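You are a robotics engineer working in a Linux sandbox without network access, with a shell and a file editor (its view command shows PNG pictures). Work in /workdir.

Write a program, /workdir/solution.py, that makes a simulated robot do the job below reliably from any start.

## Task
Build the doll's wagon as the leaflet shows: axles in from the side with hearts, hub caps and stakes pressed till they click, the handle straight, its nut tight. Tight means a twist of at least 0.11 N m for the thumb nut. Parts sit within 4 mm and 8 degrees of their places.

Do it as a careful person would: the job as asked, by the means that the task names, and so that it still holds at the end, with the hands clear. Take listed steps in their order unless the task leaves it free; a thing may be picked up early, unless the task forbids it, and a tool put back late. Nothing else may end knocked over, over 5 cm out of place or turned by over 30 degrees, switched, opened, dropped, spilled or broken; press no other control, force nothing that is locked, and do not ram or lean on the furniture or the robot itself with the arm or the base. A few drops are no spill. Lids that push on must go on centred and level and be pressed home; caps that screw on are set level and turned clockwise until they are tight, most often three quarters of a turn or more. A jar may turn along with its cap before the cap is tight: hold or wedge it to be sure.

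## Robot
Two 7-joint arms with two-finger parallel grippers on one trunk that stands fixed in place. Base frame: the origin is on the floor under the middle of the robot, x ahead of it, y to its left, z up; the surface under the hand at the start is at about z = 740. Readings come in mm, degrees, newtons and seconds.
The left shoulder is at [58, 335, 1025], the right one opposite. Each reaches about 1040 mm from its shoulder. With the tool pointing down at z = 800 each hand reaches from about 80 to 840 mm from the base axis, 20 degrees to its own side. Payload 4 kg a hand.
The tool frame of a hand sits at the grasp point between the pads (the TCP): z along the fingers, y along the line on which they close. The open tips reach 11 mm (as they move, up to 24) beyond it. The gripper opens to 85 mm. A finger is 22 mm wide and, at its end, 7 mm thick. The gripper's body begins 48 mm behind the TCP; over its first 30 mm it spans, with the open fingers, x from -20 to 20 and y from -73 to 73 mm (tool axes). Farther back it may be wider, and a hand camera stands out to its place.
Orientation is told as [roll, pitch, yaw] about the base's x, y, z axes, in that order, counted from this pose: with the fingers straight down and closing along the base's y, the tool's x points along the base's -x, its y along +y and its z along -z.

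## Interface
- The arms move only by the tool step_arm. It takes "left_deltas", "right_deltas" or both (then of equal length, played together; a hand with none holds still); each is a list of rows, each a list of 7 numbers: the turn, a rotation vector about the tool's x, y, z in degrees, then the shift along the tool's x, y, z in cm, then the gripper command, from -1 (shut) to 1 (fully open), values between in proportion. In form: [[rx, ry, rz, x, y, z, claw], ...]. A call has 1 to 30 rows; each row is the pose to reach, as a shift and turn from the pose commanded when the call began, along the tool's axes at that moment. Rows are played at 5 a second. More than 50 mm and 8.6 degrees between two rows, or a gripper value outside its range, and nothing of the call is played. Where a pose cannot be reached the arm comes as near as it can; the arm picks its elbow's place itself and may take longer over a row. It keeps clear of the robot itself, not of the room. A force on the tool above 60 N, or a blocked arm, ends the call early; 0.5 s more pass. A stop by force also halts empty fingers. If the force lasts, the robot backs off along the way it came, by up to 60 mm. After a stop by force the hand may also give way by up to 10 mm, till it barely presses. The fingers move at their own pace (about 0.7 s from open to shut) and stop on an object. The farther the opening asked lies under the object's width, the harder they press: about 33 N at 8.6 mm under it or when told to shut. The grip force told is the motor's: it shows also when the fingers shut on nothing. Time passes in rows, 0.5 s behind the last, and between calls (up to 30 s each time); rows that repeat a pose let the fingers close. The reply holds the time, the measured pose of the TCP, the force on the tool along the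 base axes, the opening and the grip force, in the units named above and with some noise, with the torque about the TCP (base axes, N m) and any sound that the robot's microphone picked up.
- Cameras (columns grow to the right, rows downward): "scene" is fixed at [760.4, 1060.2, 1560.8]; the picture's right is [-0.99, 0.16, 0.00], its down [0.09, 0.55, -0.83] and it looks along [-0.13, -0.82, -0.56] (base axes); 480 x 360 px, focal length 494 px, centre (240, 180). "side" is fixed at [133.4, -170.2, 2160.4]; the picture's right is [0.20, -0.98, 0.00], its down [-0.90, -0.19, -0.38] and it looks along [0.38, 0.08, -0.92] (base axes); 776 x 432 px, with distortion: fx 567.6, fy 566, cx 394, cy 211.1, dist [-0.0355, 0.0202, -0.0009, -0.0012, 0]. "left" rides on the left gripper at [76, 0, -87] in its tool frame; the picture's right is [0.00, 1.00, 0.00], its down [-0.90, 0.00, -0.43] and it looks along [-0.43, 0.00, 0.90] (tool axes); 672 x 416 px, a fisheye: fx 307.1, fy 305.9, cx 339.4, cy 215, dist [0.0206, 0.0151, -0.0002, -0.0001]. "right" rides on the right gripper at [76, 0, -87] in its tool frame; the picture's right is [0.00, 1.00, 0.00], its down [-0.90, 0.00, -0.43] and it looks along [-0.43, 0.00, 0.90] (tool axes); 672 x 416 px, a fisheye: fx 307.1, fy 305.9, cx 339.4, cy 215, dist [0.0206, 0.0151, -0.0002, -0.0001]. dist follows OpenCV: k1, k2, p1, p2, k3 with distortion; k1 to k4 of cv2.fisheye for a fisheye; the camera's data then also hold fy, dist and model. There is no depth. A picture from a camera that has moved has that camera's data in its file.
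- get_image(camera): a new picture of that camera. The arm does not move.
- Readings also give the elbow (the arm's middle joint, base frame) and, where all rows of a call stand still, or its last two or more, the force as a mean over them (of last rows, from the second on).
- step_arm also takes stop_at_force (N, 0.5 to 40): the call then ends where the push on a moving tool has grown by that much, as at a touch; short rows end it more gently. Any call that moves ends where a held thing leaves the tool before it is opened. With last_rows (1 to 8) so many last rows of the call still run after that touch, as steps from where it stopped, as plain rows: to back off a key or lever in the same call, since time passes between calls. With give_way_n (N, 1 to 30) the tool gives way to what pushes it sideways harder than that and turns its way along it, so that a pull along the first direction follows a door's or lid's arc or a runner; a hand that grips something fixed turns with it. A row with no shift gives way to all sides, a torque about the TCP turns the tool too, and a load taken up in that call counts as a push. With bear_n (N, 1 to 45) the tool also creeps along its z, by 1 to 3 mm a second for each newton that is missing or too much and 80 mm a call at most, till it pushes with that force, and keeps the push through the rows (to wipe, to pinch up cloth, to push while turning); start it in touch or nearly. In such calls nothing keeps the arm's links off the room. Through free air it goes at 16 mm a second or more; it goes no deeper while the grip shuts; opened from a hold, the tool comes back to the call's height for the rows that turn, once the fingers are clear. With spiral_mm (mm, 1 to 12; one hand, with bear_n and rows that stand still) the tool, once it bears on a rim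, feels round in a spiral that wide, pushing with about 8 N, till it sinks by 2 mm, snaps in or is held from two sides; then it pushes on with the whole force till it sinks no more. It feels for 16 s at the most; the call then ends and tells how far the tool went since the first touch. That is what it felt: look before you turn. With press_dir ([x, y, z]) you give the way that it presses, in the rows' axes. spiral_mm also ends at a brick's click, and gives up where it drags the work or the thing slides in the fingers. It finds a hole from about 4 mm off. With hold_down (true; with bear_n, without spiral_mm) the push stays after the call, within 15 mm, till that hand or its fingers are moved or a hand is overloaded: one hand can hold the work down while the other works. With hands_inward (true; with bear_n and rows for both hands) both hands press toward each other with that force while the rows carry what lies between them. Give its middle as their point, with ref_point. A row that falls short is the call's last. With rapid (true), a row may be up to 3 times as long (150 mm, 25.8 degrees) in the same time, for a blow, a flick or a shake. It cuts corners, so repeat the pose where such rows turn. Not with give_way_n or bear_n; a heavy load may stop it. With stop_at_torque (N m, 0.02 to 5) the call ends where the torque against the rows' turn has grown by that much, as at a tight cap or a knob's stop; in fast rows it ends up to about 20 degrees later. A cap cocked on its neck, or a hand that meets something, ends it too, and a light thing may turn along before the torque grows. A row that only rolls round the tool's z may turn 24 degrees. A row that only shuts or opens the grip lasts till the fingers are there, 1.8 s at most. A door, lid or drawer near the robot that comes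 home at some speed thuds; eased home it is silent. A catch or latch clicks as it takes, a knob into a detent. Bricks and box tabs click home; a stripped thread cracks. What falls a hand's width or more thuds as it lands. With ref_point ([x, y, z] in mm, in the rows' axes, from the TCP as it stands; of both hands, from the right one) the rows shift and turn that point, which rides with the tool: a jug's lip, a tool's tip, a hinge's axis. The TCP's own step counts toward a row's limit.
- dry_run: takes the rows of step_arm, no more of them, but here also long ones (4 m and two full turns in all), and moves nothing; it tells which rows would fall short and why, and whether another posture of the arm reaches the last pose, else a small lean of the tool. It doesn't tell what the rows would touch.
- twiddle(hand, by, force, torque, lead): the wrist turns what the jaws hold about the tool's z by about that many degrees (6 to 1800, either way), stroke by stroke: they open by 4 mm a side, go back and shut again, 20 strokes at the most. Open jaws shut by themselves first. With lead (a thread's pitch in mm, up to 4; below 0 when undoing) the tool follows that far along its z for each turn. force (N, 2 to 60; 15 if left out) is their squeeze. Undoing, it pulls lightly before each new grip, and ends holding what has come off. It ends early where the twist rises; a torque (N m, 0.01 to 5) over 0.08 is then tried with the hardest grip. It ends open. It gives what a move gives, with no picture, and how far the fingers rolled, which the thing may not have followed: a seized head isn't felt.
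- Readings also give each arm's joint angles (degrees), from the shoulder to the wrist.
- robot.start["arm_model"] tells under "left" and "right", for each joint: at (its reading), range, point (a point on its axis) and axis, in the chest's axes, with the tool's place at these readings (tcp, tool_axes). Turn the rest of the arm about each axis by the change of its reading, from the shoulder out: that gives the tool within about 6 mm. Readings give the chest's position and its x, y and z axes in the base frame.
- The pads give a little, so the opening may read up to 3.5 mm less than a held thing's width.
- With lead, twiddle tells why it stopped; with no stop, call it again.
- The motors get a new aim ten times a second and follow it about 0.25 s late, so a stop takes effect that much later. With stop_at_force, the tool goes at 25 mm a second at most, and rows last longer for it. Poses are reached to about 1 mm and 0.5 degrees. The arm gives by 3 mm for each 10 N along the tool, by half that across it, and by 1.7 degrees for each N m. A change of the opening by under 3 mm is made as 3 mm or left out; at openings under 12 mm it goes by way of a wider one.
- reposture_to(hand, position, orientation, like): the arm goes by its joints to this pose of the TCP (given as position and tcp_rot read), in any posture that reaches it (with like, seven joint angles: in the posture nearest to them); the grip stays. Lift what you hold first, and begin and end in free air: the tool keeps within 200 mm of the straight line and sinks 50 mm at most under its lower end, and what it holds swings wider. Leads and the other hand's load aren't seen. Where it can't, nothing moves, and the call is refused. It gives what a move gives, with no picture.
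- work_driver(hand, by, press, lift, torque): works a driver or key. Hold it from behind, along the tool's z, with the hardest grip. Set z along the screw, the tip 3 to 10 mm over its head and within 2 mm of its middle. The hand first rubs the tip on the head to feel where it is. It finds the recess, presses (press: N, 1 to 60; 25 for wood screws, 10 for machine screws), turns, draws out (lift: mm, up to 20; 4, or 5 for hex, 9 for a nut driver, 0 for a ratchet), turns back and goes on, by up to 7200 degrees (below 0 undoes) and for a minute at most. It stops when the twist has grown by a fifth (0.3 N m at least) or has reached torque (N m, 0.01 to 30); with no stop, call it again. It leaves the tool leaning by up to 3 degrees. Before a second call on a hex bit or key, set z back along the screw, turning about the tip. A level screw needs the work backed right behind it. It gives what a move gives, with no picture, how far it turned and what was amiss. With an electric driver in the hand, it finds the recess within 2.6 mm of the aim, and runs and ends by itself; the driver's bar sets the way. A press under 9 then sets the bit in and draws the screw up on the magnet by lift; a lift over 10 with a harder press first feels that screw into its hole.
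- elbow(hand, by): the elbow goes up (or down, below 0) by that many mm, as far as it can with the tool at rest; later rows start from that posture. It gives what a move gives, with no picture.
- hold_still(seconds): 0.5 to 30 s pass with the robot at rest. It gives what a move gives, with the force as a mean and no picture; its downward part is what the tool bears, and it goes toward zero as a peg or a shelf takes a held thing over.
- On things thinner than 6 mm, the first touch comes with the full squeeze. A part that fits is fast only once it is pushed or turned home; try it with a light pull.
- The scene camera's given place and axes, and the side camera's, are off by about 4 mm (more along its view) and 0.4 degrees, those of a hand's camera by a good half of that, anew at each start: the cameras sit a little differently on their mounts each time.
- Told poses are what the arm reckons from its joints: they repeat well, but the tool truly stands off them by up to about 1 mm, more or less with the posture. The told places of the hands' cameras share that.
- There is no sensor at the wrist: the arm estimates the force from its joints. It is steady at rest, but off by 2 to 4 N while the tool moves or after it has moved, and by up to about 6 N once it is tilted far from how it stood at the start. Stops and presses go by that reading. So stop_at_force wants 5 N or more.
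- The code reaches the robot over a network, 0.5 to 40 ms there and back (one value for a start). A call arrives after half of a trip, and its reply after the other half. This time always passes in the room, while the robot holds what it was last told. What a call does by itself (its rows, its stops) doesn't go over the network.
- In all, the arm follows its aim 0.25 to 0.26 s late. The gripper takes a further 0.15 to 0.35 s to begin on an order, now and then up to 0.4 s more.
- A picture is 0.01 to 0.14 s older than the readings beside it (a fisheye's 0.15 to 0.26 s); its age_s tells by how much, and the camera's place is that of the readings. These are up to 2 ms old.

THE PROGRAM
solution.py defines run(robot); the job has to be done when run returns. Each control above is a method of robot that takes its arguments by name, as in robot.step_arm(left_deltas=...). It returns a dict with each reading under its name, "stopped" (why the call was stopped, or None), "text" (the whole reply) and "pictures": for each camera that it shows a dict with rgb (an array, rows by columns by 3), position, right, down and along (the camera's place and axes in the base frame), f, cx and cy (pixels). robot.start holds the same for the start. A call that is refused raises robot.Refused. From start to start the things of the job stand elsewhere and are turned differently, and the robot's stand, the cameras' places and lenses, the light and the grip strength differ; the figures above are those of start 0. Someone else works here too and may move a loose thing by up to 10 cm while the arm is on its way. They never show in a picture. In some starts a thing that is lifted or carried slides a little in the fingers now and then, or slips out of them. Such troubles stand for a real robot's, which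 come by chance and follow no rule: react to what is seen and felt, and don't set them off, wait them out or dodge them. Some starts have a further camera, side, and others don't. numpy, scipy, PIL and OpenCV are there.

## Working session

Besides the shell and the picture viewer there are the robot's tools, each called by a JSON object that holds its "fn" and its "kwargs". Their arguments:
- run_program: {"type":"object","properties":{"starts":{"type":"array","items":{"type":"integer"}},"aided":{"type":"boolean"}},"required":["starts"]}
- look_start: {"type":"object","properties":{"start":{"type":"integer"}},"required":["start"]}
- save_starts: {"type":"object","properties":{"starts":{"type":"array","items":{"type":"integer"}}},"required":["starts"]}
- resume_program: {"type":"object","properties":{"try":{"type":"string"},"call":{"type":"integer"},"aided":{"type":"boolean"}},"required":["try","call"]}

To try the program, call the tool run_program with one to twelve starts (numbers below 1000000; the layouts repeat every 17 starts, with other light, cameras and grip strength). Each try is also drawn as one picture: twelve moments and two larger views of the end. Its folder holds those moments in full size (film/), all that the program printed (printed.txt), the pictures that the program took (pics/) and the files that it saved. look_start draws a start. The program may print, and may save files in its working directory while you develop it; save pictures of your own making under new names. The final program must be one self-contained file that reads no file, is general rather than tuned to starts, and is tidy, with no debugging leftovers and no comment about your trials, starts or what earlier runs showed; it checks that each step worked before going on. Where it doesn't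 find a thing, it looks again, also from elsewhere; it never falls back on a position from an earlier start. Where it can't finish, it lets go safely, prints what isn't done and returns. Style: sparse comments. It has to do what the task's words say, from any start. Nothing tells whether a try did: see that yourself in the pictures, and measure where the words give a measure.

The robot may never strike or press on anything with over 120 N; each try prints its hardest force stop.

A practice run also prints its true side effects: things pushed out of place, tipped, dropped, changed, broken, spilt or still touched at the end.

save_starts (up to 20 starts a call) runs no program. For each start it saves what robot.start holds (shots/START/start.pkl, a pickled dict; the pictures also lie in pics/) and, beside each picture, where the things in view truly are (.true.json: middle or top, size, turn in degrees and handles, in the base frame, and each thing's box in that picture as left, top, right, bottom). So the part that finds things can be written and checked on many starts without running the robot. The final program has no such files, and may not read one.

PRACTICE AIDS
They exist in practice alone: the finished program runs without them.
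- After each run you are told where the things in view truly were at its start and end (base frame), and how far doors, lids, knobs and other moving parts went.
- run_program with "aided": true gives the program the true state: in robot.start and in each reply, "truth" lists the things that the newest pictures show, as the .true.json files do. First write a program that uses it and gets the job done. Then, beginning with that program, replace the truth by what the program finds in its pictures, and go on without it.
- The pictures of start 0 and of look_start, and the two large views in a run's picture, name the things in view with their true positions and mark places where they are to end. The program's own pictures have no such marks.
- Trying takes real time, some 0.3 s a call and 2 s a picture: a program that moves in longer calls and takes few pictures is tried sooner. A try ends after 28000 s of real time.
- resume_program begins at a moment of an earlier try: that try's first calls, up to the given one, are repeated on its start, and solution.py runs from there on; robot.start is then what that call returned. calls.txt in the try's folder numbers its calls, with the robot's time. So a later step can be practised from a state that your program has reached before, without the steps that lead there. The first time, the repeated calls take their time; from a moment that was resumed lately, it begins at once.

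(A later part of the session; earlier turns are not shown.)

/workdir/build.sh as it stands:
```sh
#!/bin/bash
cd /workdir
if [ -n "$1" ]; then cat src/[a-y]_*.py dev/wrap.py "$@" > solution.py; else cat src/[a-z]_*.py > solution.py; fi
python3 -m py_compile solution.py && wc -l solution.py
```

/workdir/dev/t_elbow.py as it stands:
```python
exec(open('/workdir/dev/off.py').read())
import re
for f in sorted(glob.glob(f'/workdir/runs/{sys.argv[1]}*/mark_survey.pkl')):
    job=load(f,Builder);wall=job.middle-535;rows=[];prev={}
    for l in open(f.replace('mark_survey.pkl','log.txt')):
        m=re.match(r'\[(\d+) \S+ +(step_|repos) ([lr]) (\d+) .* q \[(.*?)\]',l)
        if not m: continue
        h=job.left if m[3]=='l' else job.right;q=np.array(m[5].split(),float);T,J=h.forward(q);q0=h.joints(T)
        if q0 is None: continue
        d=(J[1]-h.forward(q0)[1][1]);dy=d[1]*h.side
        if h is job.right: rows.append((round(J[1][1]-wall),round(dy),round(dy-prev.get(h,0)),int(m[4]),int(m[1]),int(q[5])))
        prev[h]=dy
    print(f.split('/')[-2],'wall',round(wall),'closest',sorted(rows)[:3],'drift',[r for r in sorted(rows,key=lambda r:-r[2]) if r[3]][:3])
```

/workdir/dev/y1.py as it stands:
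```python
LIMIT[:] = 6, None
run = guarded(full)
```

```bash
cd /workdir; grep -E "END|TROUB" runs/048_start2009/log.txt | cut -c1-150; grep -E "step_ r" runs/048_start2009/log.txt | cut -c1-110 | head -40
```

```text
[1434 2773s] END corner stake [87.3 42.6 16. ] -104 0
[1434 2773s] END corner stake [-87.3  41.3  16. ] -16 0
[1434 2773s] END doll wagon body [ 36.   0. -28.] 0 0
[1434 2773s] END hub cap [-61.   76.5 -43. ] -1 90
[1434 2773s] END hub cap [ 61.6  77.  -43. ] -180 90
[1434 2773s] END long side rail [  0.8 -41.2  17. ] 0 0
[1434 2773s] END long side rail [ 0.8 40.6 17. ] 0 0
[1434 2773s] END short end rail [-85.4  -1.3  27. ] -90 0
[1434 2773s] END short end rail [87.4 -1.3 27. ] -90 0
[1434 2773s] END wagon axle [ 61.9  -1.6 -43. ] 0 90
[1434 2773s] END wagon axle [-61.6  -2.4 -43. ] -1 90
[1434 2773s] END wagon handle [183.7   2.8 -26. ] 2 0
[1434 2773s] END wagon wheel [-62.1 -62.8 -42. ] 0 90
[1434 2773s] END wagon wheel [-61.3  63.2 -42. ] -1 90
[1434 2773s] END wagon wheel [ 61.5 -62.1 -42. ] 0 90
[1434 2773s] END wagon wheel [ 62.3  63.9 -42. ] -180 90
[1358 2655s]     step_ r 5 [524.4 -22.7 911.4] w 37.5 F [ 1.  -0.9  0. ] q [ 39  41  13  72 -11  70 -76]  {'tr
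[1359 2657s]     step_ r 4 [514.1 -59.4 938.1] w 37.5 F [ 1.   0.9 -2.5] q [ 33  37   8  75  -8  72 -53]  {'tr
[1360 2658s]     step_ r 4 [506.1 -87.6 958.9] w 37.5 F [ 1.  -1.9 -1.6] q [ 28  34   3  77  -5  74 -35]  {'tr
[1363 2663s]     step_ r 3 [505.5 -87.7 959.6] w 0.0 F [ 2.1 -1.2 -0.9] q [ 28  33   3  77  -5  74 -35]  {'tru
[1369 2674s]     step_ r 5 [ 505.3  -87.9 1019.9] w 0.0 F [ 1.8 -1.5 -1.2] q [ 28  31   3  69  -5  84 -36]  {'
[1370 2675s]     step_ r 5 [497.5 -75.7 994.4] w 0.0 F [ 0.4 -1.8 -0.2] q [ 27  32  -3  73  -1  79 -13]  {'tru
[1371 2677s]     step_ r 5 [485.  -64.6 964.8] w 0.0 F [ 1.1 -0.5 -0.2] q [ 24  32 -11  78   4  72  14]  {'tru
[1372 2678s]     step_ r 5 [471.  -54.8 937.2] w 0.0 F [ 1.3 -1.2 -1.1] q [ 21  33 -19  84   9  66  40]  {'tru
[1374 2681s]     step_ r 5 [453.6 -47.4 909.8] w 0.0 F [ 1.6 -1.2  1.3] q [ 28  33 -10  89   6  60  74]  {'tru
[1376 2684s]     step_ r 5 [435.5 -42.6 884.5] w 0.0 F [0.2 0.1 1.5] q [ 31  33  -9  94   5  54 105]  {'truth'
[1377 2685s]     step_ r 4 [423.1 -39.8 869.1] w 0.0 F [1.2 0.6 1.1] q [ 29  33 -15  97  10  51 121]  {'truth'
[1379 2688s]     step_ r 7 [422.4 -39.8 804.1] w 0.0 F [ 0.  -1.1  0.6] q [ 38  39   0 101   1  40 129]  {'tru
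[1380 2691s]     step_ r 12 [439.3 -43.4 804.3] w 0.0 F [-2.3 -1.3  0.3] q [ 36  40  -1  99   1  42 130] {'sto
[1381 2694s]     step_ r 8 [422.2 -39.6 804.9] w 0.0 F [3.2 0.3 0. ] q [ 39  38   0 101   0  40 129]  {'truth'
[1382 2696s]     step_ r 8 [422.6 -39.6 874.6] w 0.0 F [ 0.  -0.1 -1.4] q [ 38  32  -1  97   1  51 129]  {'tru
[1383 2698s]     step_ r 5 [436.9 -44.  886.3] w 0.0 F [ 1.4 -0.9 -0.6] q [ 42  32   8  94  -5  55 108]  {'tru
[1384 2699s]     step_ r 5 [452.9 -50.9 901.1] w 0.0 F [-0.2  0.7  0.5] q [ 45  33  16  91 -11  60  82]  {'tru
[1386 2702s]     step_ r 5 [467.9 -58.7 916.3] w 0.0 F [-0.1  1.3 -0.3] q [39 33 10 87 -8 63 47]  {'truth': [{
[1387 2703s]     step_ r 5 [481.9 -67.7 932.6] w 0.0 F [-0.9 -1.2 -1.7] q [ 41  33  17  83 -12  68  20]  {'tru
[1389 2706s]     step_ r 5 [495.5 -76.2 948.5] w 0.0 F [ 1.8  0.7 -0.1] q [ 33  33   7  79  -7  72 -15]  {'tru
[1390 2708s]     step_ r 4 [502.9 -84.1 960. ] w 0.0 F [-0.3  0.1  0.4] q [ 34  33  12  77 -10  74 -33]  {'tru
[1394 2711s]     step_ r 3 [503.  -83.8 959.6] w 0.0 F [ 0.4 -0.6  0.1] q [ 27  34   0  76  -3  74 -38]  {'tru
[1395 2713s]     step_ r 5 [491.8 -93.7 944.1] w 0.0 F [ 0.  -1.8 -1.7] q [ 23  32  -6  82   1  69 -14]  {'tru
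[1396 2714s]     step_ r 4 [ 478.4 -104.4  929.2] w 0.0 F [ 2.   0.2 -0.1] q [ 19  31 -13  87   5  65   9]  {'
[1398 2717s]     step_ r 4 [ 464.8 -115.3  915.7] w 0.0 F [ 1.7 -0.6 -0.8] q [21 30 -9 93  3 60 37]  {'truth':
[1399 2718s]     step_ r 4 [ 448.7 -127.1  902.8] w 0.0 F [ 1.6  1.2 -0.7] q [ 17  28 -13  99   6  55  60]  {'
[1401 2721s]     step_ r 4 [ 431.6 -138.6  889.8] w 0.0 F [1.7 0.2 1.1] q [ 20  26 -10 104   5  51  88]  {'tru
[1402 2722s]     step_ r 4 [ 412.9 -151.   878.2] w 0.0 F [ 0.4 -1.1 -0.6] q [ 15  26 -15 109   9  47 111]  {'
[1404 2725s]     step_ r 4 [ 397.2 -160.2  869.7] w 0.0 F [ 2.2 -2.3  0.3] q [ 22  24  -6 114   4  42 137]  {'
[1405 2727s]     step_ r 7 [ 397.4 -160.8  803.5] w 0.0 F [ 0.  -0.3  1.3] q [ 22  32  -6 118   6  31 135]  {'
[1406 2730s]     step_ r 12 [ 414.5 -164.7  804.1] w 0.0 F [-3.  -0.3  0.5] q [ 22  33  -4 116   4  32 138] {'
[1407 2732s]     step_ r 8 [ 396.9 -160.8  803.8] w 0.0 F [ 1.9 -0.7  0.9] q [ 23  32  -4 118   4  31 136]  {'
[1408 2734s]     step_ r 8 [ 397.5 -160.3  874.4] w 0.0 F [ 0.3 -1.7 -1.5] q [ 21  23  -7 114   4  43 137]  {'
[1409 2736s]     step_ r 5 [ 418.1 -149.2  885.5] w 0.0 F [-0.1 -1.   0. ] q [ 27  24   2 108  -2  48 115]  {'
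[1410 2737s]     step_ r 5 [ 440.1 -135.8  898.8] w 0.0 F [-1.2 -1.4 -1. ] q [ 32  26   8 102  -6  54  87]  {'
[1412 2740s]     step_ r 4 [ 456.  -124.9  910.5] w 0.0 F [ 0.2  1.2 -0.4] q [27 28  0 97 -2 58 57]  {'truth':
[1413 2741s]     step_ r 4 [ 470.7 -114.4  923.4] w 0.0 F [-0.2 -2.2  1.2] q [30 29  6 91 -5 62 35]  {'truth':
[1414 2742s]     step_ r 4 [ 484.7 -103.5  934.7] w 0.0 F [ 0.4 -1.7 -0.8] q [34 31 12 86 -9 66 12]  {'truth':
[1416 2745s]     step_ r 4 [496.3 -93.1 948.9] w 0.0 F [ 0.9 -2.4 -0.6] q [ 29  32   4  81  -6  71 -16]  {'tru
[1417 2746s]     step_ r 4 [504.5 -84.9 959.3] w 0.0 F [ 0.  -2.3 -2.1] q [ 32  34   9  77  -8  74 -35]  {'tru
```

```bash
cd /workdir; ./build.sh dev/y1.py
```

```text
2209 solution.py
```

{"fn": "run_program", "kwargs": {"starts": [2015,2016,2017,2018,2019,2020,2021,2030]}}

```text
start 2015: the program ran to its end; ended at 1485 s after 815 calls; force stops 0; side effects: none; picture: runs/049_start2015/film.png
truly, at the start (base frame, mm): doll wagon body middle [587.0, -76.0, 768.0], turned 89.0 degrees; wagon axle middle [673.0, 170.0, 761.0], turned -176.0 degrees; wagon wheel middle [549.0, 201.0, 774.0], turned -95.0 degrees; wagon wheel middle [542.0, 122.0, 774.0], turned -95.0 degrees; wagon axle middle [717.0, 174.0, 761.0], turned -176.0 degrees; wagon wheel middle [605.0, 197.0, 774.0], turned -95.0 degrees; wagon wheel middle [598.0, 117.0, 774.0], turned -95.0 degrees; long side rail middle [566.0, -486.0, 745.0], turned 3.0 degrees; short end rail middle [751.0, -363.0, 745.0], turned -87.0 degrees; long side rail middle [595.0, -442.0, 745.0], turned 0.0 degrees; short end rail middle [873.0, -391.0, 745.0], turned 86.0 degrees; wagon handle middle [677.0, -310.0, 744.0], turned -81.0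 degrees; hub cap middle [420.0, 129.0, 746.0], turned -39.0 degrees; hub cap middle [862.0, 179.0, 746.0], turned -38.0 degrees; corner stake middle [690.0, -165.0, 748.0], turned 90.0 degrees; corner stake middle [908.0, -387.0, 748.0], turned 80.0 degrees
truly, at the end (base frame, mm): doll wagon body middle [468.0, -136.0, 782.0], turned 79.0 degrees; wagon axle middle [453.0, -232.0, 767.0], turned 79.0 degrees; wagon wheel middle [389.0, -220.0, 768.0], turned -100.0 degrees; wagon wheel middle [534.0, -123.0, 768.0], turned -101.0 degrees; wagon axle middle [473.0, -111.0, 767.0], turned 79.0 degrees; wagon wheel middle [410.0, -100.0, 768.0], turned -101.0 degrees; wagon wheel middle [514.0, -244.0, 768.0], turned -100.0 degrees; long side rail middle [566.0, -486.0, 745.0], turned 3.0 degrees; short end rail middle [630.0, -160.0, 745.0], turned 90.0 degrees; long side rail middle [595.0, -442.0, 745.0], turned 0.0 degrees; short end rail middle [623.0, -581.0, 745.0], turned -1.0 degrees; wagon handle middle [677.0, -312.0, 744.0], turned -81.0 degrees; hub cap middle [396.0, -97.0, 767.0], turned -101.0 degrees; hub cap middle [375.0, -218.0, 767.0], turned 79.0 degrees; corner stake middle [405.0, -250.0, 827.0], turned -42.0 degrees; corner stake middle [977.0, -399.0, 748.0], turned -101.0 degrees
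rear right stake: the stake cannot be taken
front left stake: the stake cannot be taken
front left stake: the stake cannot be taken
front left stake: the stake cannot be taken
front right stake: the stake cannot be taken
front right stake: the stake cannot be taken
front right stake: the stake cannot be taken
halt troubles 1485

start 2016: the program ran to its end; ended at 2489 s after 1220 calls; force stops 0; side effects: none; picture: runs/049_start2016/film.png
truly, at the start (base frame, mm): doll wagon body middle [616.0, -53.0, 768.0], turned 91.0 degrees; wagon axle middle [656.0, 201.0, 761.0], turned 165.0 degrees; wagon wheel middle [526.0, 277.0, 774.0], turned -89.0 degrees; wagon wheel middle [528.0, 197.0, 774.0], turned -89.0 degrees; wagon axle middle [698.0, 190.0, 761.0], turned 165.0 degrees; wagon wheel middle [582.0, 278.0, 774.0], turned -89.0 degrees; wagon wheel middle [584.0, 198.0, 774.0], turned -89.0 degrees; long side rail middle [567.0, -395.0, 745.0], turned 1.0 degrees; short end rail middle [839.0, -437.0, 745.0], turned -21.0 degrees; long side rail middle [442.0, -483.0, 745.0], turned 9.0 degrees; short end rail middle [647.0, -525.0, 745.0], turned -124.0 degrees; wagon handle middle [456.0, -235.0, 744.0], turned -154.0 degrees; hub cap middle [807.0, 164.0, 746.0], turned 170.0 degrees; hub cap middle [443.0, 203.0, 746.0], turned -60.0 degrees; corner stake middle [549.0, -340.0, 748.0], turned -141.0 degrees; corner stake middle [462.0, -8.0, 748.0], turned -136.0 degrees
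truly, at the end (base frame, mm): doll wagon body middle [489.0, -122.0, 782.0], turned 78.0 degrees; wagon axle middle [497.0, -98.0, 767.0], turned 78.0 degrees; wagon wheel middle [555.0, -111.0, 768.0], turned -102.0 degrees; wagon wheel middle [406.0, -204.0, 768.0], turned -103.0 degrees; wagon axle middle [470.0, -218.0, 767.0], turned -103.0 degrees; wagon wheel middle [530.0, -232.0, 768.0], turned -102.0 degrees; wagon wheel middle [434.0, -83.0, 768.0], turned -102.0 degrees; long side rail middle [522.0, -165.0, 827.0], turned 78.0 degrees; short end rail middle [501.0, -72.0, 837.0], turned 168.0 degrees; long side rail middle [440.0, -148.0, 827.0], turned 77.0 degrees; short end rail middle [463.0, -241.0, 837.0], turned -13.0 degrees; wagon handle middle [519.0, 22.0, 784.0], turned 79.0 degrees; hub cap middle [420.0, -81.0, 767.0], turned -103.0 degrees; hub cap middle [393.0, -201.0, 767.0], turned -103.0 degrees; corner stake middle [541.0, -81.0, 826.0], turned -42.0 degrees; corner stake middle [422.0, -233.0, 826.0], turned 78.0 degrees
front rail: the fingers missed the short rail
left: [] 2464

start 2017: the program ran to its end; ended at 2512 s after 1212 calls; force stops 0; side effects: none; picture: runs/049_start2017/film.png
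truly, at the start (base frame, mm): doll wagon body middle [582.0, -157.0, 768.0], turned 90.0 degrees; wagon axle middle [692.0, 185.0, 761.0], turned 168.0 degrees; wagon wheel middle [546.0, 224.0, 774.0], turned -99.0 degrees; wagon wheel middle [534.0, 145.0, 774.0], turned -99.0 degrees; wagon axle middle [735.0, 176.0, 761.0], turned 168.0 degrees; wagon wheel middle [601.0, 216.0, 774.0], turned -99.0 degrees; wagon wheel middle [589.0, 137.0, 774.0], turned -99.0 degrees; long side rail middle [870.0, -474.0, 745.0], turned -101.0 degrees; short end rail middle [691.0, -239.0, 745.0], turned -82.0 degrees; long side rail middle [547.0, -533.0, 745.0], turned -10.0 degrees; short end rail middle [729.0, -388.0, 745.0], turned -97.0 degrees; wagon handle middle [483.0, -398.0, 744.0], turned -11.0 degrees; hub cap middle [557.0, 38.0, 746.0], turned 33.0 degrees; hub cap middle [676.0, -127.0, 746.0], turned 39.0 degrees; corner stake middle [642.0, -404.0, 748.0], turned 158.0 degrees; corner stake middle [800.0, -403.0, 748.0], turned -55.0 degrees
truly, at the end (base frame, mm): doll wagon body middle [470.0, -180.0, 782.0], turned 80.0 degrees; wagon axle middle [476.0, -155.0, 767.0], turned 80.0 degrees; wagon wheel middle [536.0, -166.0, 768.0], turned -101.0 degrees; wagon wheel middle [391.0, -265.0, 768.0], turned -100.0 degrees; wagon axle middle [455.0, -277.0, 767.0], turned 80.0 degrees; wagon wheel middle [514.0, -287.0, 768.0], turned -100.0 degrees; wagon wheel middle [412.0, -143.0, 768.0], turned -101.0 degrees; long side rail middle [423.0, -207.0, 827.0], turned 80.0 degrees; short end rail middle [480.0, -130.0, 837.0], turned -10.0 degrees; long side rail middle [504.0, -223.0, 827.0], turned -100.0 degrees; short end rail middle [449.0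, -300.0, 837.0], turned -10.0 degrees; wagon handle middle [496.0, -35.0, 784.0], turned 81.0 degrees; hub cap middle [377.0, -263.0, 767.0], turned -100.0 degrees; hub cap middle [399.0, -141.0, 767.0], turned 80.0 degrees; corner stake middle [489.0, -308.0, 826.0], turned -114.0 degrees; corner stake middle [520.0, -137.0, 826.0], turned -40.0 degrees
second rear wheel: the wheel is not where it was
left rail: the fingers missed the long rail
left: [] 2488

start 2018: the program ran to its end; ended at 2714 s after 1335 calls; force stops 0; side effects: none; picture: runs/049_start2018/film.png
truly, at the start (base frame, mm): doll wagon body middle [655.0, -101.0, 768.0], turned 90.0 degrees; wagon axle middle [699.0, 207.0, 761.0], turned -179.0 degrees; wagon wheel middle [532.0, 195.0, 774.0], turned -73.0 degrees; wagon wheel middle [555.0, 119.0, 774.0], turned -73.0 degrees; wagon axle middle [743.0, 208.0, 761.0], turned -179.0 degrees; wagon wheel middle [585.0, 211.0, 774.0], turned -73.0 degrees; wagon wheel middle [609.0, 135.0, 774.0], turned -73.0 degrees; long side rail middle [645.0, -387.0, 745.0], turned 0.0 degrees; short end rail middle [541.0, -286.0, 745.0], turned -105.0 degrees; long side rail middle [767.0, -512.0, 745.0], turned -140.0 degrees; short end rail middle [597.0, -536.0, 745.0], turned 149.0 degrees; wagon handle middle [706.0, -332.0, 744.0], turned 5.0 degrees; hub cap middle [553.0, -103.0, 746.0], turned -32.0 degrees; hub cap middle [762.0, 43.0, 746.0], turned -166.0 degrees; corner stake middle [803.0, -25.0, 748.0], turned 74.0 degrees; corner stake middle [796.0, -277.0, 748.0], turned -28.0 degrees
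truly, at the end (base frame, mm): doll wagon body middle [454.0, -140.0, 782.0], turned 72.0 degrees; wagon axle middle [424.0, -233.0, 767.0], turned -108.0 degrees; wagon wheel middle [362.0, -213.0, 768.0], turned -109.0 degrees; wagon wheel middle [521.0, -135.0, 768.0], turned -108.0 degrees; wagon axle middle [463.0, -116.0, 767.0], turned -108.0 degrees; wagon wheel middle [402.0, -96.0, 768.0], turned -109.0 degrees; wagon wheel middle [482.0, -252.0, 768.0], turned -108.0 degrees; long side rail middle [481.0, -187.0, 827.0], turned -108.0 degrees; short end rail middle [469.0, -92.0, 837.0], turned -18.0 degrees; long side rail middle [403.0, -161.0, 827.0], turned 72.0 degrees; short end rail middle [414.0, -256.0, 837.0], turned -19.0 degrees; wagon handle middle [501.0, 1.0, 784.0], turned 71.0 degrees; hub cap middle [349.0, -209.0, 767.0], turned 72.0 degrees; hub cap middle [388.0, -91.0, 767.0], turned -108.0 degrees; corner stake middle [455.0, -270.0, 826.0], turned 84.0 degrees; corner stake middle [430.0, -78.0, 826.0], turned -58.0 degrees
rear axle: something slipped from the left hand
second front wheel: something slipped from the left hand
front right stake: the stake is not where it was
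front rail: the short rail is not where it was
left: [] 2692

start 2019: the program ran to its end; ended at 2692 s after 1336 calls; force stops 0; side effects: none; picture: runs/049_start2019/film.png
truly, at the start (base frame, mm): doll wagon body middle [605.0, -65.0, 768.0], turned 94.0 degrees; wagon axle middle [690.0, 294.0, 761.0], turned 172.0 degrees; wagon wheel middle [420.0, 200.0, 774.0], turned -57.0 degrees; wagon wheel middle [464.0, 133.0, 774.0], turned -57.0 degrees; wagon axle middle [734.0, 288.0, 761.0], turned 172.0 degrees; wagon wheel middle [467.0, 230.0, 774.0], turned -57.0 degrees; wagon wheel middle [511.0, 163.0, 774.0], turned -57.0 degrees; long side rail middle [446.0, -196.0, 745.0], turned 96.0 degrees; short end rail middle [712.0, -293.0, 745.0], turned -115.0 degrees; long side rail middle [458.0, -421.0, 745.0], turned 135.0 degrees; short end rail middle [852.0, -316.0, 745.0], turned -169.0 degrees; wagon handle middle [555.0, -269.0, 744.0], turned -16.0 degrees; hub cap middle [698.0, -85.0, 746.0], turned 112.0 degrees; hub cap middle [742.0, 53.0, 746.0], turned -69.0 degrees; corner stake middle [668.0, -313.0, 748.0], turned 145.0 degrees; corner stake middle [488.0, -54.0, 748.0], turned -93.0 degrees
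truly, at the end (base frame, mm): doll wagon body middle [514.0, -121.0, 782.0], turned 77.0 degrees; wagon axle middle [520.0, -96.0, 767.0], turned 76.0 degrees; wagon wheel middle [429.0, -201.0, 768.0], turned -104.0 degrees; wagon wheel middle [553.0, -231.0, 768.0], turned 77.0 degrees; wagon axle middle [493.0, -216.0, 767.0], turned -104.0 degrees; wagon wheel middle [457.0, -80.0, 768.0], turned -104.0 degrees; wagon wheel middle [580.0, -111.0, 768.0], turned 76.0 degrees; long side rail middle [466.0, -146.0, 827.0], turned 77.0 degrees; short end rail middle [486.0, -240.0, 837.0], turned -14.0 degrees; long side rail middle [546.0, -166.0, 827.0], turned 77.0 degrees; short end rail middle [526.0, -72.0, 837.0], turned -14.0 degrees; wagon handle middle [547.0, 23.0, 784.0], turned 78.0 degrees; hub cap middle [416.0, -198.0, 767.0], turned 77.0 degrees; hub cap middle [444.0, -77.0, 767.0], turned 76.0 degrees; corner stake middle [485.0, -61.0, 826.0], turned 32.0 degrees; corner stake middle [526.0, -250.0, 826.0], turned 62.0 degrees
front axle: the body is not where it was
left: [] 2663

start 2020: the program ran to its end; ended at 2593 s after 1316 calls; force stops 0; side effects: none; picture: runs/049_start2020/film.png
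truly, at the start (base frame, mm): doll wagon body middle [658.0, -16.0, 768.0], turned 88.0 degrees; wagon axle middle [619.0, 274.0, 761.0], turned -171.0 degrees; wagon wheel middle [455.0, 236.0, 774.0], turned -76.0 degrees; wagon wheel middle [474.0, 159.0, 774.0], turned -76.0 degrees; wagon axle middle [663.0, 280.0, 761.0], turned -171.0 degrees; wagon wheel middle [509.0, 249.0, 774.0], turned -76.0 degrees; wagon wheel middle [528.0, 172.0, 774.0], turned -76.0 degrees; long side rail middle [548.0, -257.0, 745.0], turned -2.0 degrees; short end rail middle [753.0, -341.0, 745.0], turned -6.0 degrees; long side rail middle [532.0, -412.0, 745.0], turned -13.0 degrees; short end rail middle [870.0, -335.0, 745.0], turned -106.0 degrees; wagon handle middle [463.0, -96.0, 744.0], turned 1.0 degrees; hub cap middle [714.0, 166.0, 746.0], turned 80.0 degrees; hub cap middle [708.0, -209.0, 746.0], turned 166.0 degrees; corner stake middle [830.0, 316.0, 748.0], turned 176.0 degrees; corner stake middle [850.0, 275.0, 748.0], turned -9.0 degrees
truly, at the end (base frame, mm): doll wagon body middle [494.0, -110.0, 782.0], turned 80.0 degrees; wagon axle middle [500.0, -85.0, 767.0], turned -101.0 degrees; wagon wheel middle [414.0, -195.0, 768.0], turned -100.0 degrees; wagon wheel middle [436.0, -73.0, 768.0], turned -100.0 degrees; wagon axle middle [478.0, -206.0, 767.0], turned 80.0 degrees; wagon wheel middle [560.0, -96.0, 768.0], turned 79.0 degrees; wagon wheel middle [540.0, -217.0, 768.0], turned 80.0 degrees; long side rail middle [528.0, -154.0, 827.0], turned -100.0 degrees; short end rail middle [471.0, -231.0, 837.0], turned -11.0 degrees; long side rail middle [447.0, -137.0, 827.0], turned 80.0 degrees; short end rail middle [502.0, -60.0,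 837.0], turned 169.0 degrees; wagon handle middle [520.0, 35.0, 784.0], turned 81.0 degrees; hub cap middle [423.0, -70.0, 767.0], turned 79.0 degrees; hub cap middle [401.0, -192.0, 767.0], turned -100.0 degrees; corner stake middle [430.0, -224.0, 826.0], turned 79.0 degrees; corner stake middle [544.0, -68.0, 826.0], turned -53.0 degrees
left: [] 2567

start 2021: the program ran to its end; ended at 2864 s after 1553 calls; force stops 0; side effects: none; picture: runs/049_start2021/film.png
truly, at the start (base frame, mm): doll wagon body middle [643.0, 60.0, 768.0], turned 95.0 degrees; wagon axle middle [659.0, 331.0, 761.0], turned -178.0 degrees; wagon wheel middle [528.0, 437.0, 774.0], turned -107.0 degrees; wagon wheel middle [505.0, 361.0, 774.0], turned -107.0 degrees; wagon axle middle [703.0, 332.0, 761.0], turned -178.0 degrees; wagon wheel middle [582.0, 421.0, 774.0], turned -107.0 degrees; wagon wheel middle [559.0, 345.0, 774.0], turned -107.0 degrees; long side rail middle [865.0, -311.0, 745.0], turned -137.0 degrees; short end rail middle [670.0, -183.0, 745.0], turned -167.0 degrees; long side rail middle [450.0, -42.0, 745.0], turned -25.0 degrees; short end rail middle [473.0, -216.0, 745.0], turned 32.0 degrees; wagon handle middle [450.0, 163.0, 744.0], turned 132.0 degrees; hub cap middle [751.0, 222.0, 746.0], turned -136.0 degrees; hub cap middle [563.0, 249.0, 746.0], turned -100.0 degrees; corner stake middle [480.0, -9.0, 748.0], turned -153.0 degrees; corner stake middle [577.0, 231.0, 748.0], turned -84.0 degrees
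truly, at the end (base frame, mm): doll wagon body middle [494.0, -115.0, 782.0], turned 79.0 degrees; wagon axle middle [500.0, -90.0, 767.0], turned 79.0 degrees; wagon wheel middle [560.0, -103.0, 768.0], turned -102.0 degrees; wagon wheel middle [435.0, -77.0, 768.0], turned -101.0 degrees; wagon axle middle [477.0, -211.0, 767.0], turned 79.0 degrees; wagon wheel middle [413.0, -199.0, 768.0], turned -102.0 degrees; wagon wheel middle [538.0, -223.0, 768.0], turned 80.0 degrees; long side rail middle [447.0, -142.0, 827.0], turned 79.0 degrees; short end rail middle [471.0, -236.0, 837.0], turned 168.0 degrees; long side rail middle [529.0, -158.0, 827.0], turned 79.0 degrees; short end rail middle [504.0, -66.0, 837.0], turned -11.0 degrees; wagon handle middle [522.0, 30.0, 784.0], turned 80.0 degrees; hub cap middle [422.0, -75.0, 767.0], turned -101.0 degrees; hub cap middle [399.0, -196.0, 767.0], turned -101.0 degrees; corner stake middle [430.0, -228.0, 826.0], turned -71.0 degrees; corner stake middle [512.0, -244.0, 826.0], turned 109.0 degrees
rear axle: something slipped from the left hand
left: [] 2839

start 2030: the program ran to its end; ended at 2518 s after 1185 calls; force stops 0; side effects: none; picture: runs/049_start2030/film.png
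truly, at the start (base frame, mm): doll wagon body middle [615.0, -187.0, 768.0], turned 84.0 degrees; wagon axle middle [617.0, 181.0, 761.0], turned 151.0 degrees; wagon wheel middle [440.0, 129.0, 774.0], turned -116.0 degrees; wagon wheel middle [404.0, 57.0, 774.0], turned -116.0 degrees; wagon axle middle [655.0, 159.0, 761.0], turned 151.0 degrees; wagon wheel middle [490.0, 104.0, 774.0], turned -116.0 degrees; wagon wheel middle [455.0, 32.0, 774.0], turned -116.0 degrees; long side rail middle [608.0, -408.0, 745.0], turned -9.0 degrees; short end rail middle [745.0, -374.0, 745.0], turned -95.0 degrees; long side rail middle [662.0, -603.0, 745.0], turned 105.0 degrees; short end rail middle [855.0, -483.0, 745.0], turned 36.0 degrees; wagon handle middle [406.0, -195.0, 744.0], turned -73.0 degrees; hub cap middle [517.0, -113.0, 746.0], turned -39.0 degrees; hub cap middle [737.0, 255.0, 746.0], turned 3.0 degrees; corner stake middle [702.0, -2.0, 748.0], turned -15.0 degrees; corner stake middle [497.0, -259.0, 748.0], turned -80.0 degrees
truly, at the end (base frame, mm): doll wagon body middle [498.0, -139.0, 782.0], turned 69.0 degrees; wagon axle middle [508.0, -116.0, 767.0], turned 69.0 degrees; wagon wheel middle [565.0, -138.0, 768.0], turned -111.0 degrees; wagon wheel middle [404.0, -208.0, 768.0], turned -111.0 degrees; wagon axle middle [465.0, -231.0, 767.0], turned 69.0 degrees; wagon wheel middle [522.0, -253.0, 768.0], turned -111.0 degrees; wagon wheel middle [447.0, -92.0, 768.0], turned -111.0 degrees; long side rail middle [524.0, -187.0, 827.0], turned 69.0 degrees; short end rail middle [455.0, -254.0, 837.0], turned 159.0 degrees; long side rail middle [447.0, -157.0, 827.0], turned -111.0 degrees; short end rail middle [516.0,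 -92.0, 837.0], turned -21.0 degrees; wagon handle middle [551.0, -1.0, 784.0], turned 69.0 degrees; hub cap middle [391.0, -203.0, 767.0], turned 69.0 degrees; hub cap middle [434.0, -88.0, 767.0], turned -111.0 degrees; corner stake middle [477.0, -77.0, 826.0], turned -37.0 degrees; corner stake middle [415.0, -239.0, 826.0], turned -80.0 degrees
left: [] 2488
```

```bash
cd /workdir; grep -l leant runs/049*/log.txt; python3 dev/t_elbow.py 049 2>&1 | tail -10; ./lg 049_start2015 'STEP|TROUB|> take|> set_down|> locate|recognise' 190 | tail -75
```

```text
049_start2015 wall -675 closest [(158, 32, 19, 4, 594, 33), (177, 35, 12, 5, 578, 49), (194, 30, 33, 4, 765, 37)] drift [(223, 118, 63, 8, 7, 78), (286, 84, 63, 8, 750, 38), (282, 55, 55, 12, 1, 65)]
049_start2016 wall -670 closest [(171, 14, 0, 3, 762, 80), (171, 14, 14, 3, 759, 80), (176, 17, 3, 5, 763, 76)] drift [(218, 119, 64, 8, 7, 79), (329, 56, 58, 11, 713, 104), (276, 112, 56, 10, 714, 93)]
049_start2017 wall -725 closest [(171, 6, 0, 3, 717, 62), (171, 6, 12, 3, 714, 62), (177, 9, 3, 5, 718, 59)] drift [(324, 63, 63, 12, 1, 65), (364, 70, 56, 13, 561, 65), (426, 22, 54, 16, 821, 68)]
049_start2018 wall -673 closest [(162, 28, 9, 6, 732, 50), (163, -3, -3, 6, 850, 56), (163, -3, 0, 3, 851, 56)] drift [(199, 150, 150, 6, 1, 84), (247, -9, 60, 9, 875, 89), (254, 44, 53, 8, 876, 87)]
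049_start2019 wall -623 closest [(178, -25, 9, 3, 873, 46), (179, -3, 22, 3, 870, 43), (185, -26, 22, 3, 778, 57)] drift [(223, 62, 62, 11, 1, 65), (308, -23, 46, 9, 298, 64), (323, 35, 43, 12, 1110, 65)]
049_start2020 wall -574 closest [(131, 117, 0, 3, 1054, 36), (131, 117, 5, 6, 1053, 35), (132, 112, 9, 7, 1052, 34)] drift [(182, 64, 47, 7, 7, 76), (248, 31, 34, 8, 539, 53), (293, 7, 32, 8, 885, 65)]
049_start2021 wall -526 closest [(133, 64, 48, 7, 7, 76), (155, -14, 3, 5, 1149, 61), (156, -16, 0, 3, 1148, 62)] drift [(133, 64, 48, 7, 7, 76), (200, -38, 33, 6, 936, 103), (195, -11, 27, 5, 937, 103)]
049_start2030 wall -723 closest [(176, 83, 9, 4, 631, 101), (186, 54, 20, 5, 696, 74), (196, 63, 5, 5, 636, 94)] drift [(201, 106, 66, 8, 601, 83), (369, 81, 65, 15, 537, 47), (448, 16, 59, 16, 536, 49)]
[69 120s] fit#1 recognise long rail ok moved [-0.2 0. -0. ] at [ 565.4 -485.1 745. ] 
[69 120s] fit#2 recognise long rail ok moved [-0.4 -0. -0. ] at [ 594.9 -441.8 745. ] 
[69 120s] fit#3 recognise short rail ok moved [ 0. -0.4 -0. ] at [ 751.1 -362.9 745. ] 
[69 120s] fit#4 recognise short rail ok moved [ 0.3 -0.2 0. ] at [ 872.9 -391.4 745. ] 
[69 120s] fit#5 recognise handle ok moved [-0.2 -0.2 0. ] at [ 676.9 -310.6 744.5] 
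[69 120s] fit#6 recognise stake ok moved [104. -53.5 -15.8] at [ 690. -165.1 748.2] 
[69 120s] fit#7 recognise stake ok propped moved [ 84.4 -229.1 -9.3] at [ 670.4 -340.7 754.7] 
[69 120s] fit#8 recognise stake ok propped moved [ 265.7 -246.8 -9.4] at [ 851.8 -358.5 754.6] 
[69 120s] fit#9 recognise stake ok moved [ 322.8 -275.9 -16.5] at [ 908.8 -387.5 747.5] 
[69 120s] STEP front axle
[69 120s] > take right body [586.8 -75.6 767.9] slant 0 at [-62. 0. -50.2] open 42 pen 0.0
[81 170s] > set_down right body [587. -76.4 827.6]
[96 195s] > take left axle [717.5 161.9 761. ] slant 75 at [ 16.5 0. -90.1] open 20 pen 0.2
[175 353s] STEP rear axle
[178 356s] > take left axle [672.8 170.2 761. ] slant 75 at [ 16.5 -0. -90.1] open 20 pen 0.2
[255 514s] STEP second front wheel
[255 514s] > take right body [ 523.7 -139.3 767.9] slant 0 at [-62. 0. -50.2] open 42 pen 0.0
[265 530s] > set_down right body [ 522.9 -139.4 828.1]
[279 555s] > take left wheel [604.2 193.6 774. ] slant 90 at [-10.9 0. -6. ] open 78 pen 0.0
[314 618s] STEP second rear wheel
[319 627s] > take left wheel [549. 200.2 774. ] slant 90 at [-10.9 0. -6. ] open 78 pen 0.0
[351 684s] STEP front hub cap
[356 694s] > take left cap [420.5 129. 746.4] slant 35 at [ -5. 0. -27.7] open 32 pen 0.2
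[402 780s] STEP rear hub cap
[407 789s] > take left cap [861.8 178.5 746.4] slant 45 at [ -9.5 0. -26.4] open 32 pen 0.0
[455 875s] STEP turning the wagon over
[455 875s] > take right body [ 453.9 -150.9 767.9] slant 0 at [-62. 0. -50.2] open 42 pen 0.0
[469 903s] > set_down right body [ 454.4 -152.1 827.7]
[478 920s] > take left body [ 467.1 -144. 767.9] slant 60 at [168.5 0. -41.1] open 44 pen 0.0
[502 978s] > locate body [ 468.3 -137.4 781.8]
[513 998s] fit#63 recognise body ok moved [-0.1 0.1 -0. ] at [ 468.2 -137.2 781.8] 
[513 998s] STEP rear left stake
[516 1004s] > take right stake [ 690. -165.1 748.2] slant 52 at [ 21.5 -0. -41. ] open 24 pen 0.2
[550 1066s] STEP rear right stake
[554 1071s] TROUBLE the stake cannot be taken ['attempt:2037', 'seat_stake:1829', 'fetch_for:1825', 'fetch:1415', 'move_aside:1383']
[557 1074s] > locate stake [ 908.8 -387.5 747.5]
[568 1092s] fit#75 recognise stake ok moved [0.2 1. 0. ] at [ 909. -386.5 747.5] 
[568 1092s] STEP rear right stake
[573 1100s] > take right short rail [ 872.9 -391.4 745. ] slant 145 at [-38.1 3.7 27.9] open 73 pen 2.7
[592 1130s] > set_down right short rail [ 898.8 -404.3 802.9]
[605 1149s] > locate short rail [ 610. -580. 745.]
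[616 1165s] fit#82 recognise short rail ok moved [12.7 -1.3 -0.1] at [ 622.7 -581.3 744.9] 
[616 1165s] > take right short rail [ 751.1 -362.9 745. ] slant 180 at [ 0. -0. 25.9] open 36 pen 0.0
[626 1183s] > set_down right short rail [ 751.1 -362.7 804.9]
[638 1203s] > take right stake [ 670.4 -340.7 754.7] slant 117 at [19.6 0. -5.1] open 31 pen 0.4
[648 1220s] > set_down right stake [ 670.1 -340.7 815. ]
[657 1235s] > take right stake [ 610. -360.2 747.5] slant 45 at [ 20.5 0. -44.2] open 24 pen 0.0
[690 1293s] STEP front left stake
[694 1298s] TROUBLE the stake cannot be taken ['attempt:2037', 'seat_stake:1829', 'fetch_for:1825', 'fetch:1415', 'move_aside:1383']
[697 1300s] > locate stake [ 909. -386.5 747.5]
[708 1318s] fit#97 recognise stake ok moved [ 68. -11.3 0. ] at [ 977. -397.8 747.5] 
[711 1322s] fit#98 recognise stake ok moved [-0. 0.2 0. ] at [ 976.9 -397.7 747.5] 
[711 1322s] STEP front left stake
[716 1329s] TROUBLE the stake cannot be taken ['attempt:2037', 'seat_stake:1829', 'fetch_for:1825', 'fetch:1415', 'move_aside:1383']
[719 1332s] > locate stake [ 976.9 -397.7 747.5]
[725 1341s] fit#101 recognise stake ok moved [0.1 0.2 0. ] at [ 977. -397.4 747.5] 
[725 1341s] STEP front left stake
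[730 1351s] TROUBLE the stake cannot be taken ['attempt:2037', 'seat_stake:1829', 'fetch_for:1825', 'fetch:1415', 'move_aside:1383']
[733 1353s] > locate stake [ 851.8 -358.5 754.6]
[742 1368s] fit#104 recognise stake ok moved [ 4.8 5.2 -6.5] at [ 856.6 -353.3 748.1] 
[742 1368s] STEP front left stake
[747 1375s] > take right stake [ 856.6 -353.3 748.1] slant 40 at [ 19.6 0. -46.6] open 17 pen 0.7
[784 1438s] STEP front right stake
[787 1442s] TROUBLE the stake cannot be taken ['attempt:2037', 'seat_stake:1829', 'fetch_for:1825', 'fetch:1415', 'move_aside:1383']
[790 1445s] > locate stake [ 977. -397.4 747.5]
[796 1455s] fit#113 recognise stake ok moved [-0.3 -0.3 -0. ] at [ 976.7 -397.8 747.5] 
[796 1455s] STEP front right stake
[801 1464s] TROUBLE the stake cannot be taken ['attempt:2037', 'seat_stake:1829', 'fetch_for:1825', 'fetch:1415', 'move_aside:1383']
[804 1466s] > locate stake [ 976.7 -397.8 747.5]
[810 1477s] fit#116 recognise stake ok moved [ 0.5 -0.2 -0. ] at [ 977.3 -398. 747.5] 
[810 1477s] STEP front right stake
[815 1485s] TROUBLE the stake cannot be taken ['attempt:2037', 'seat_stake:1829', 'fetch_for:1825', 'fetch:1415', 'move_aside:1383']
```

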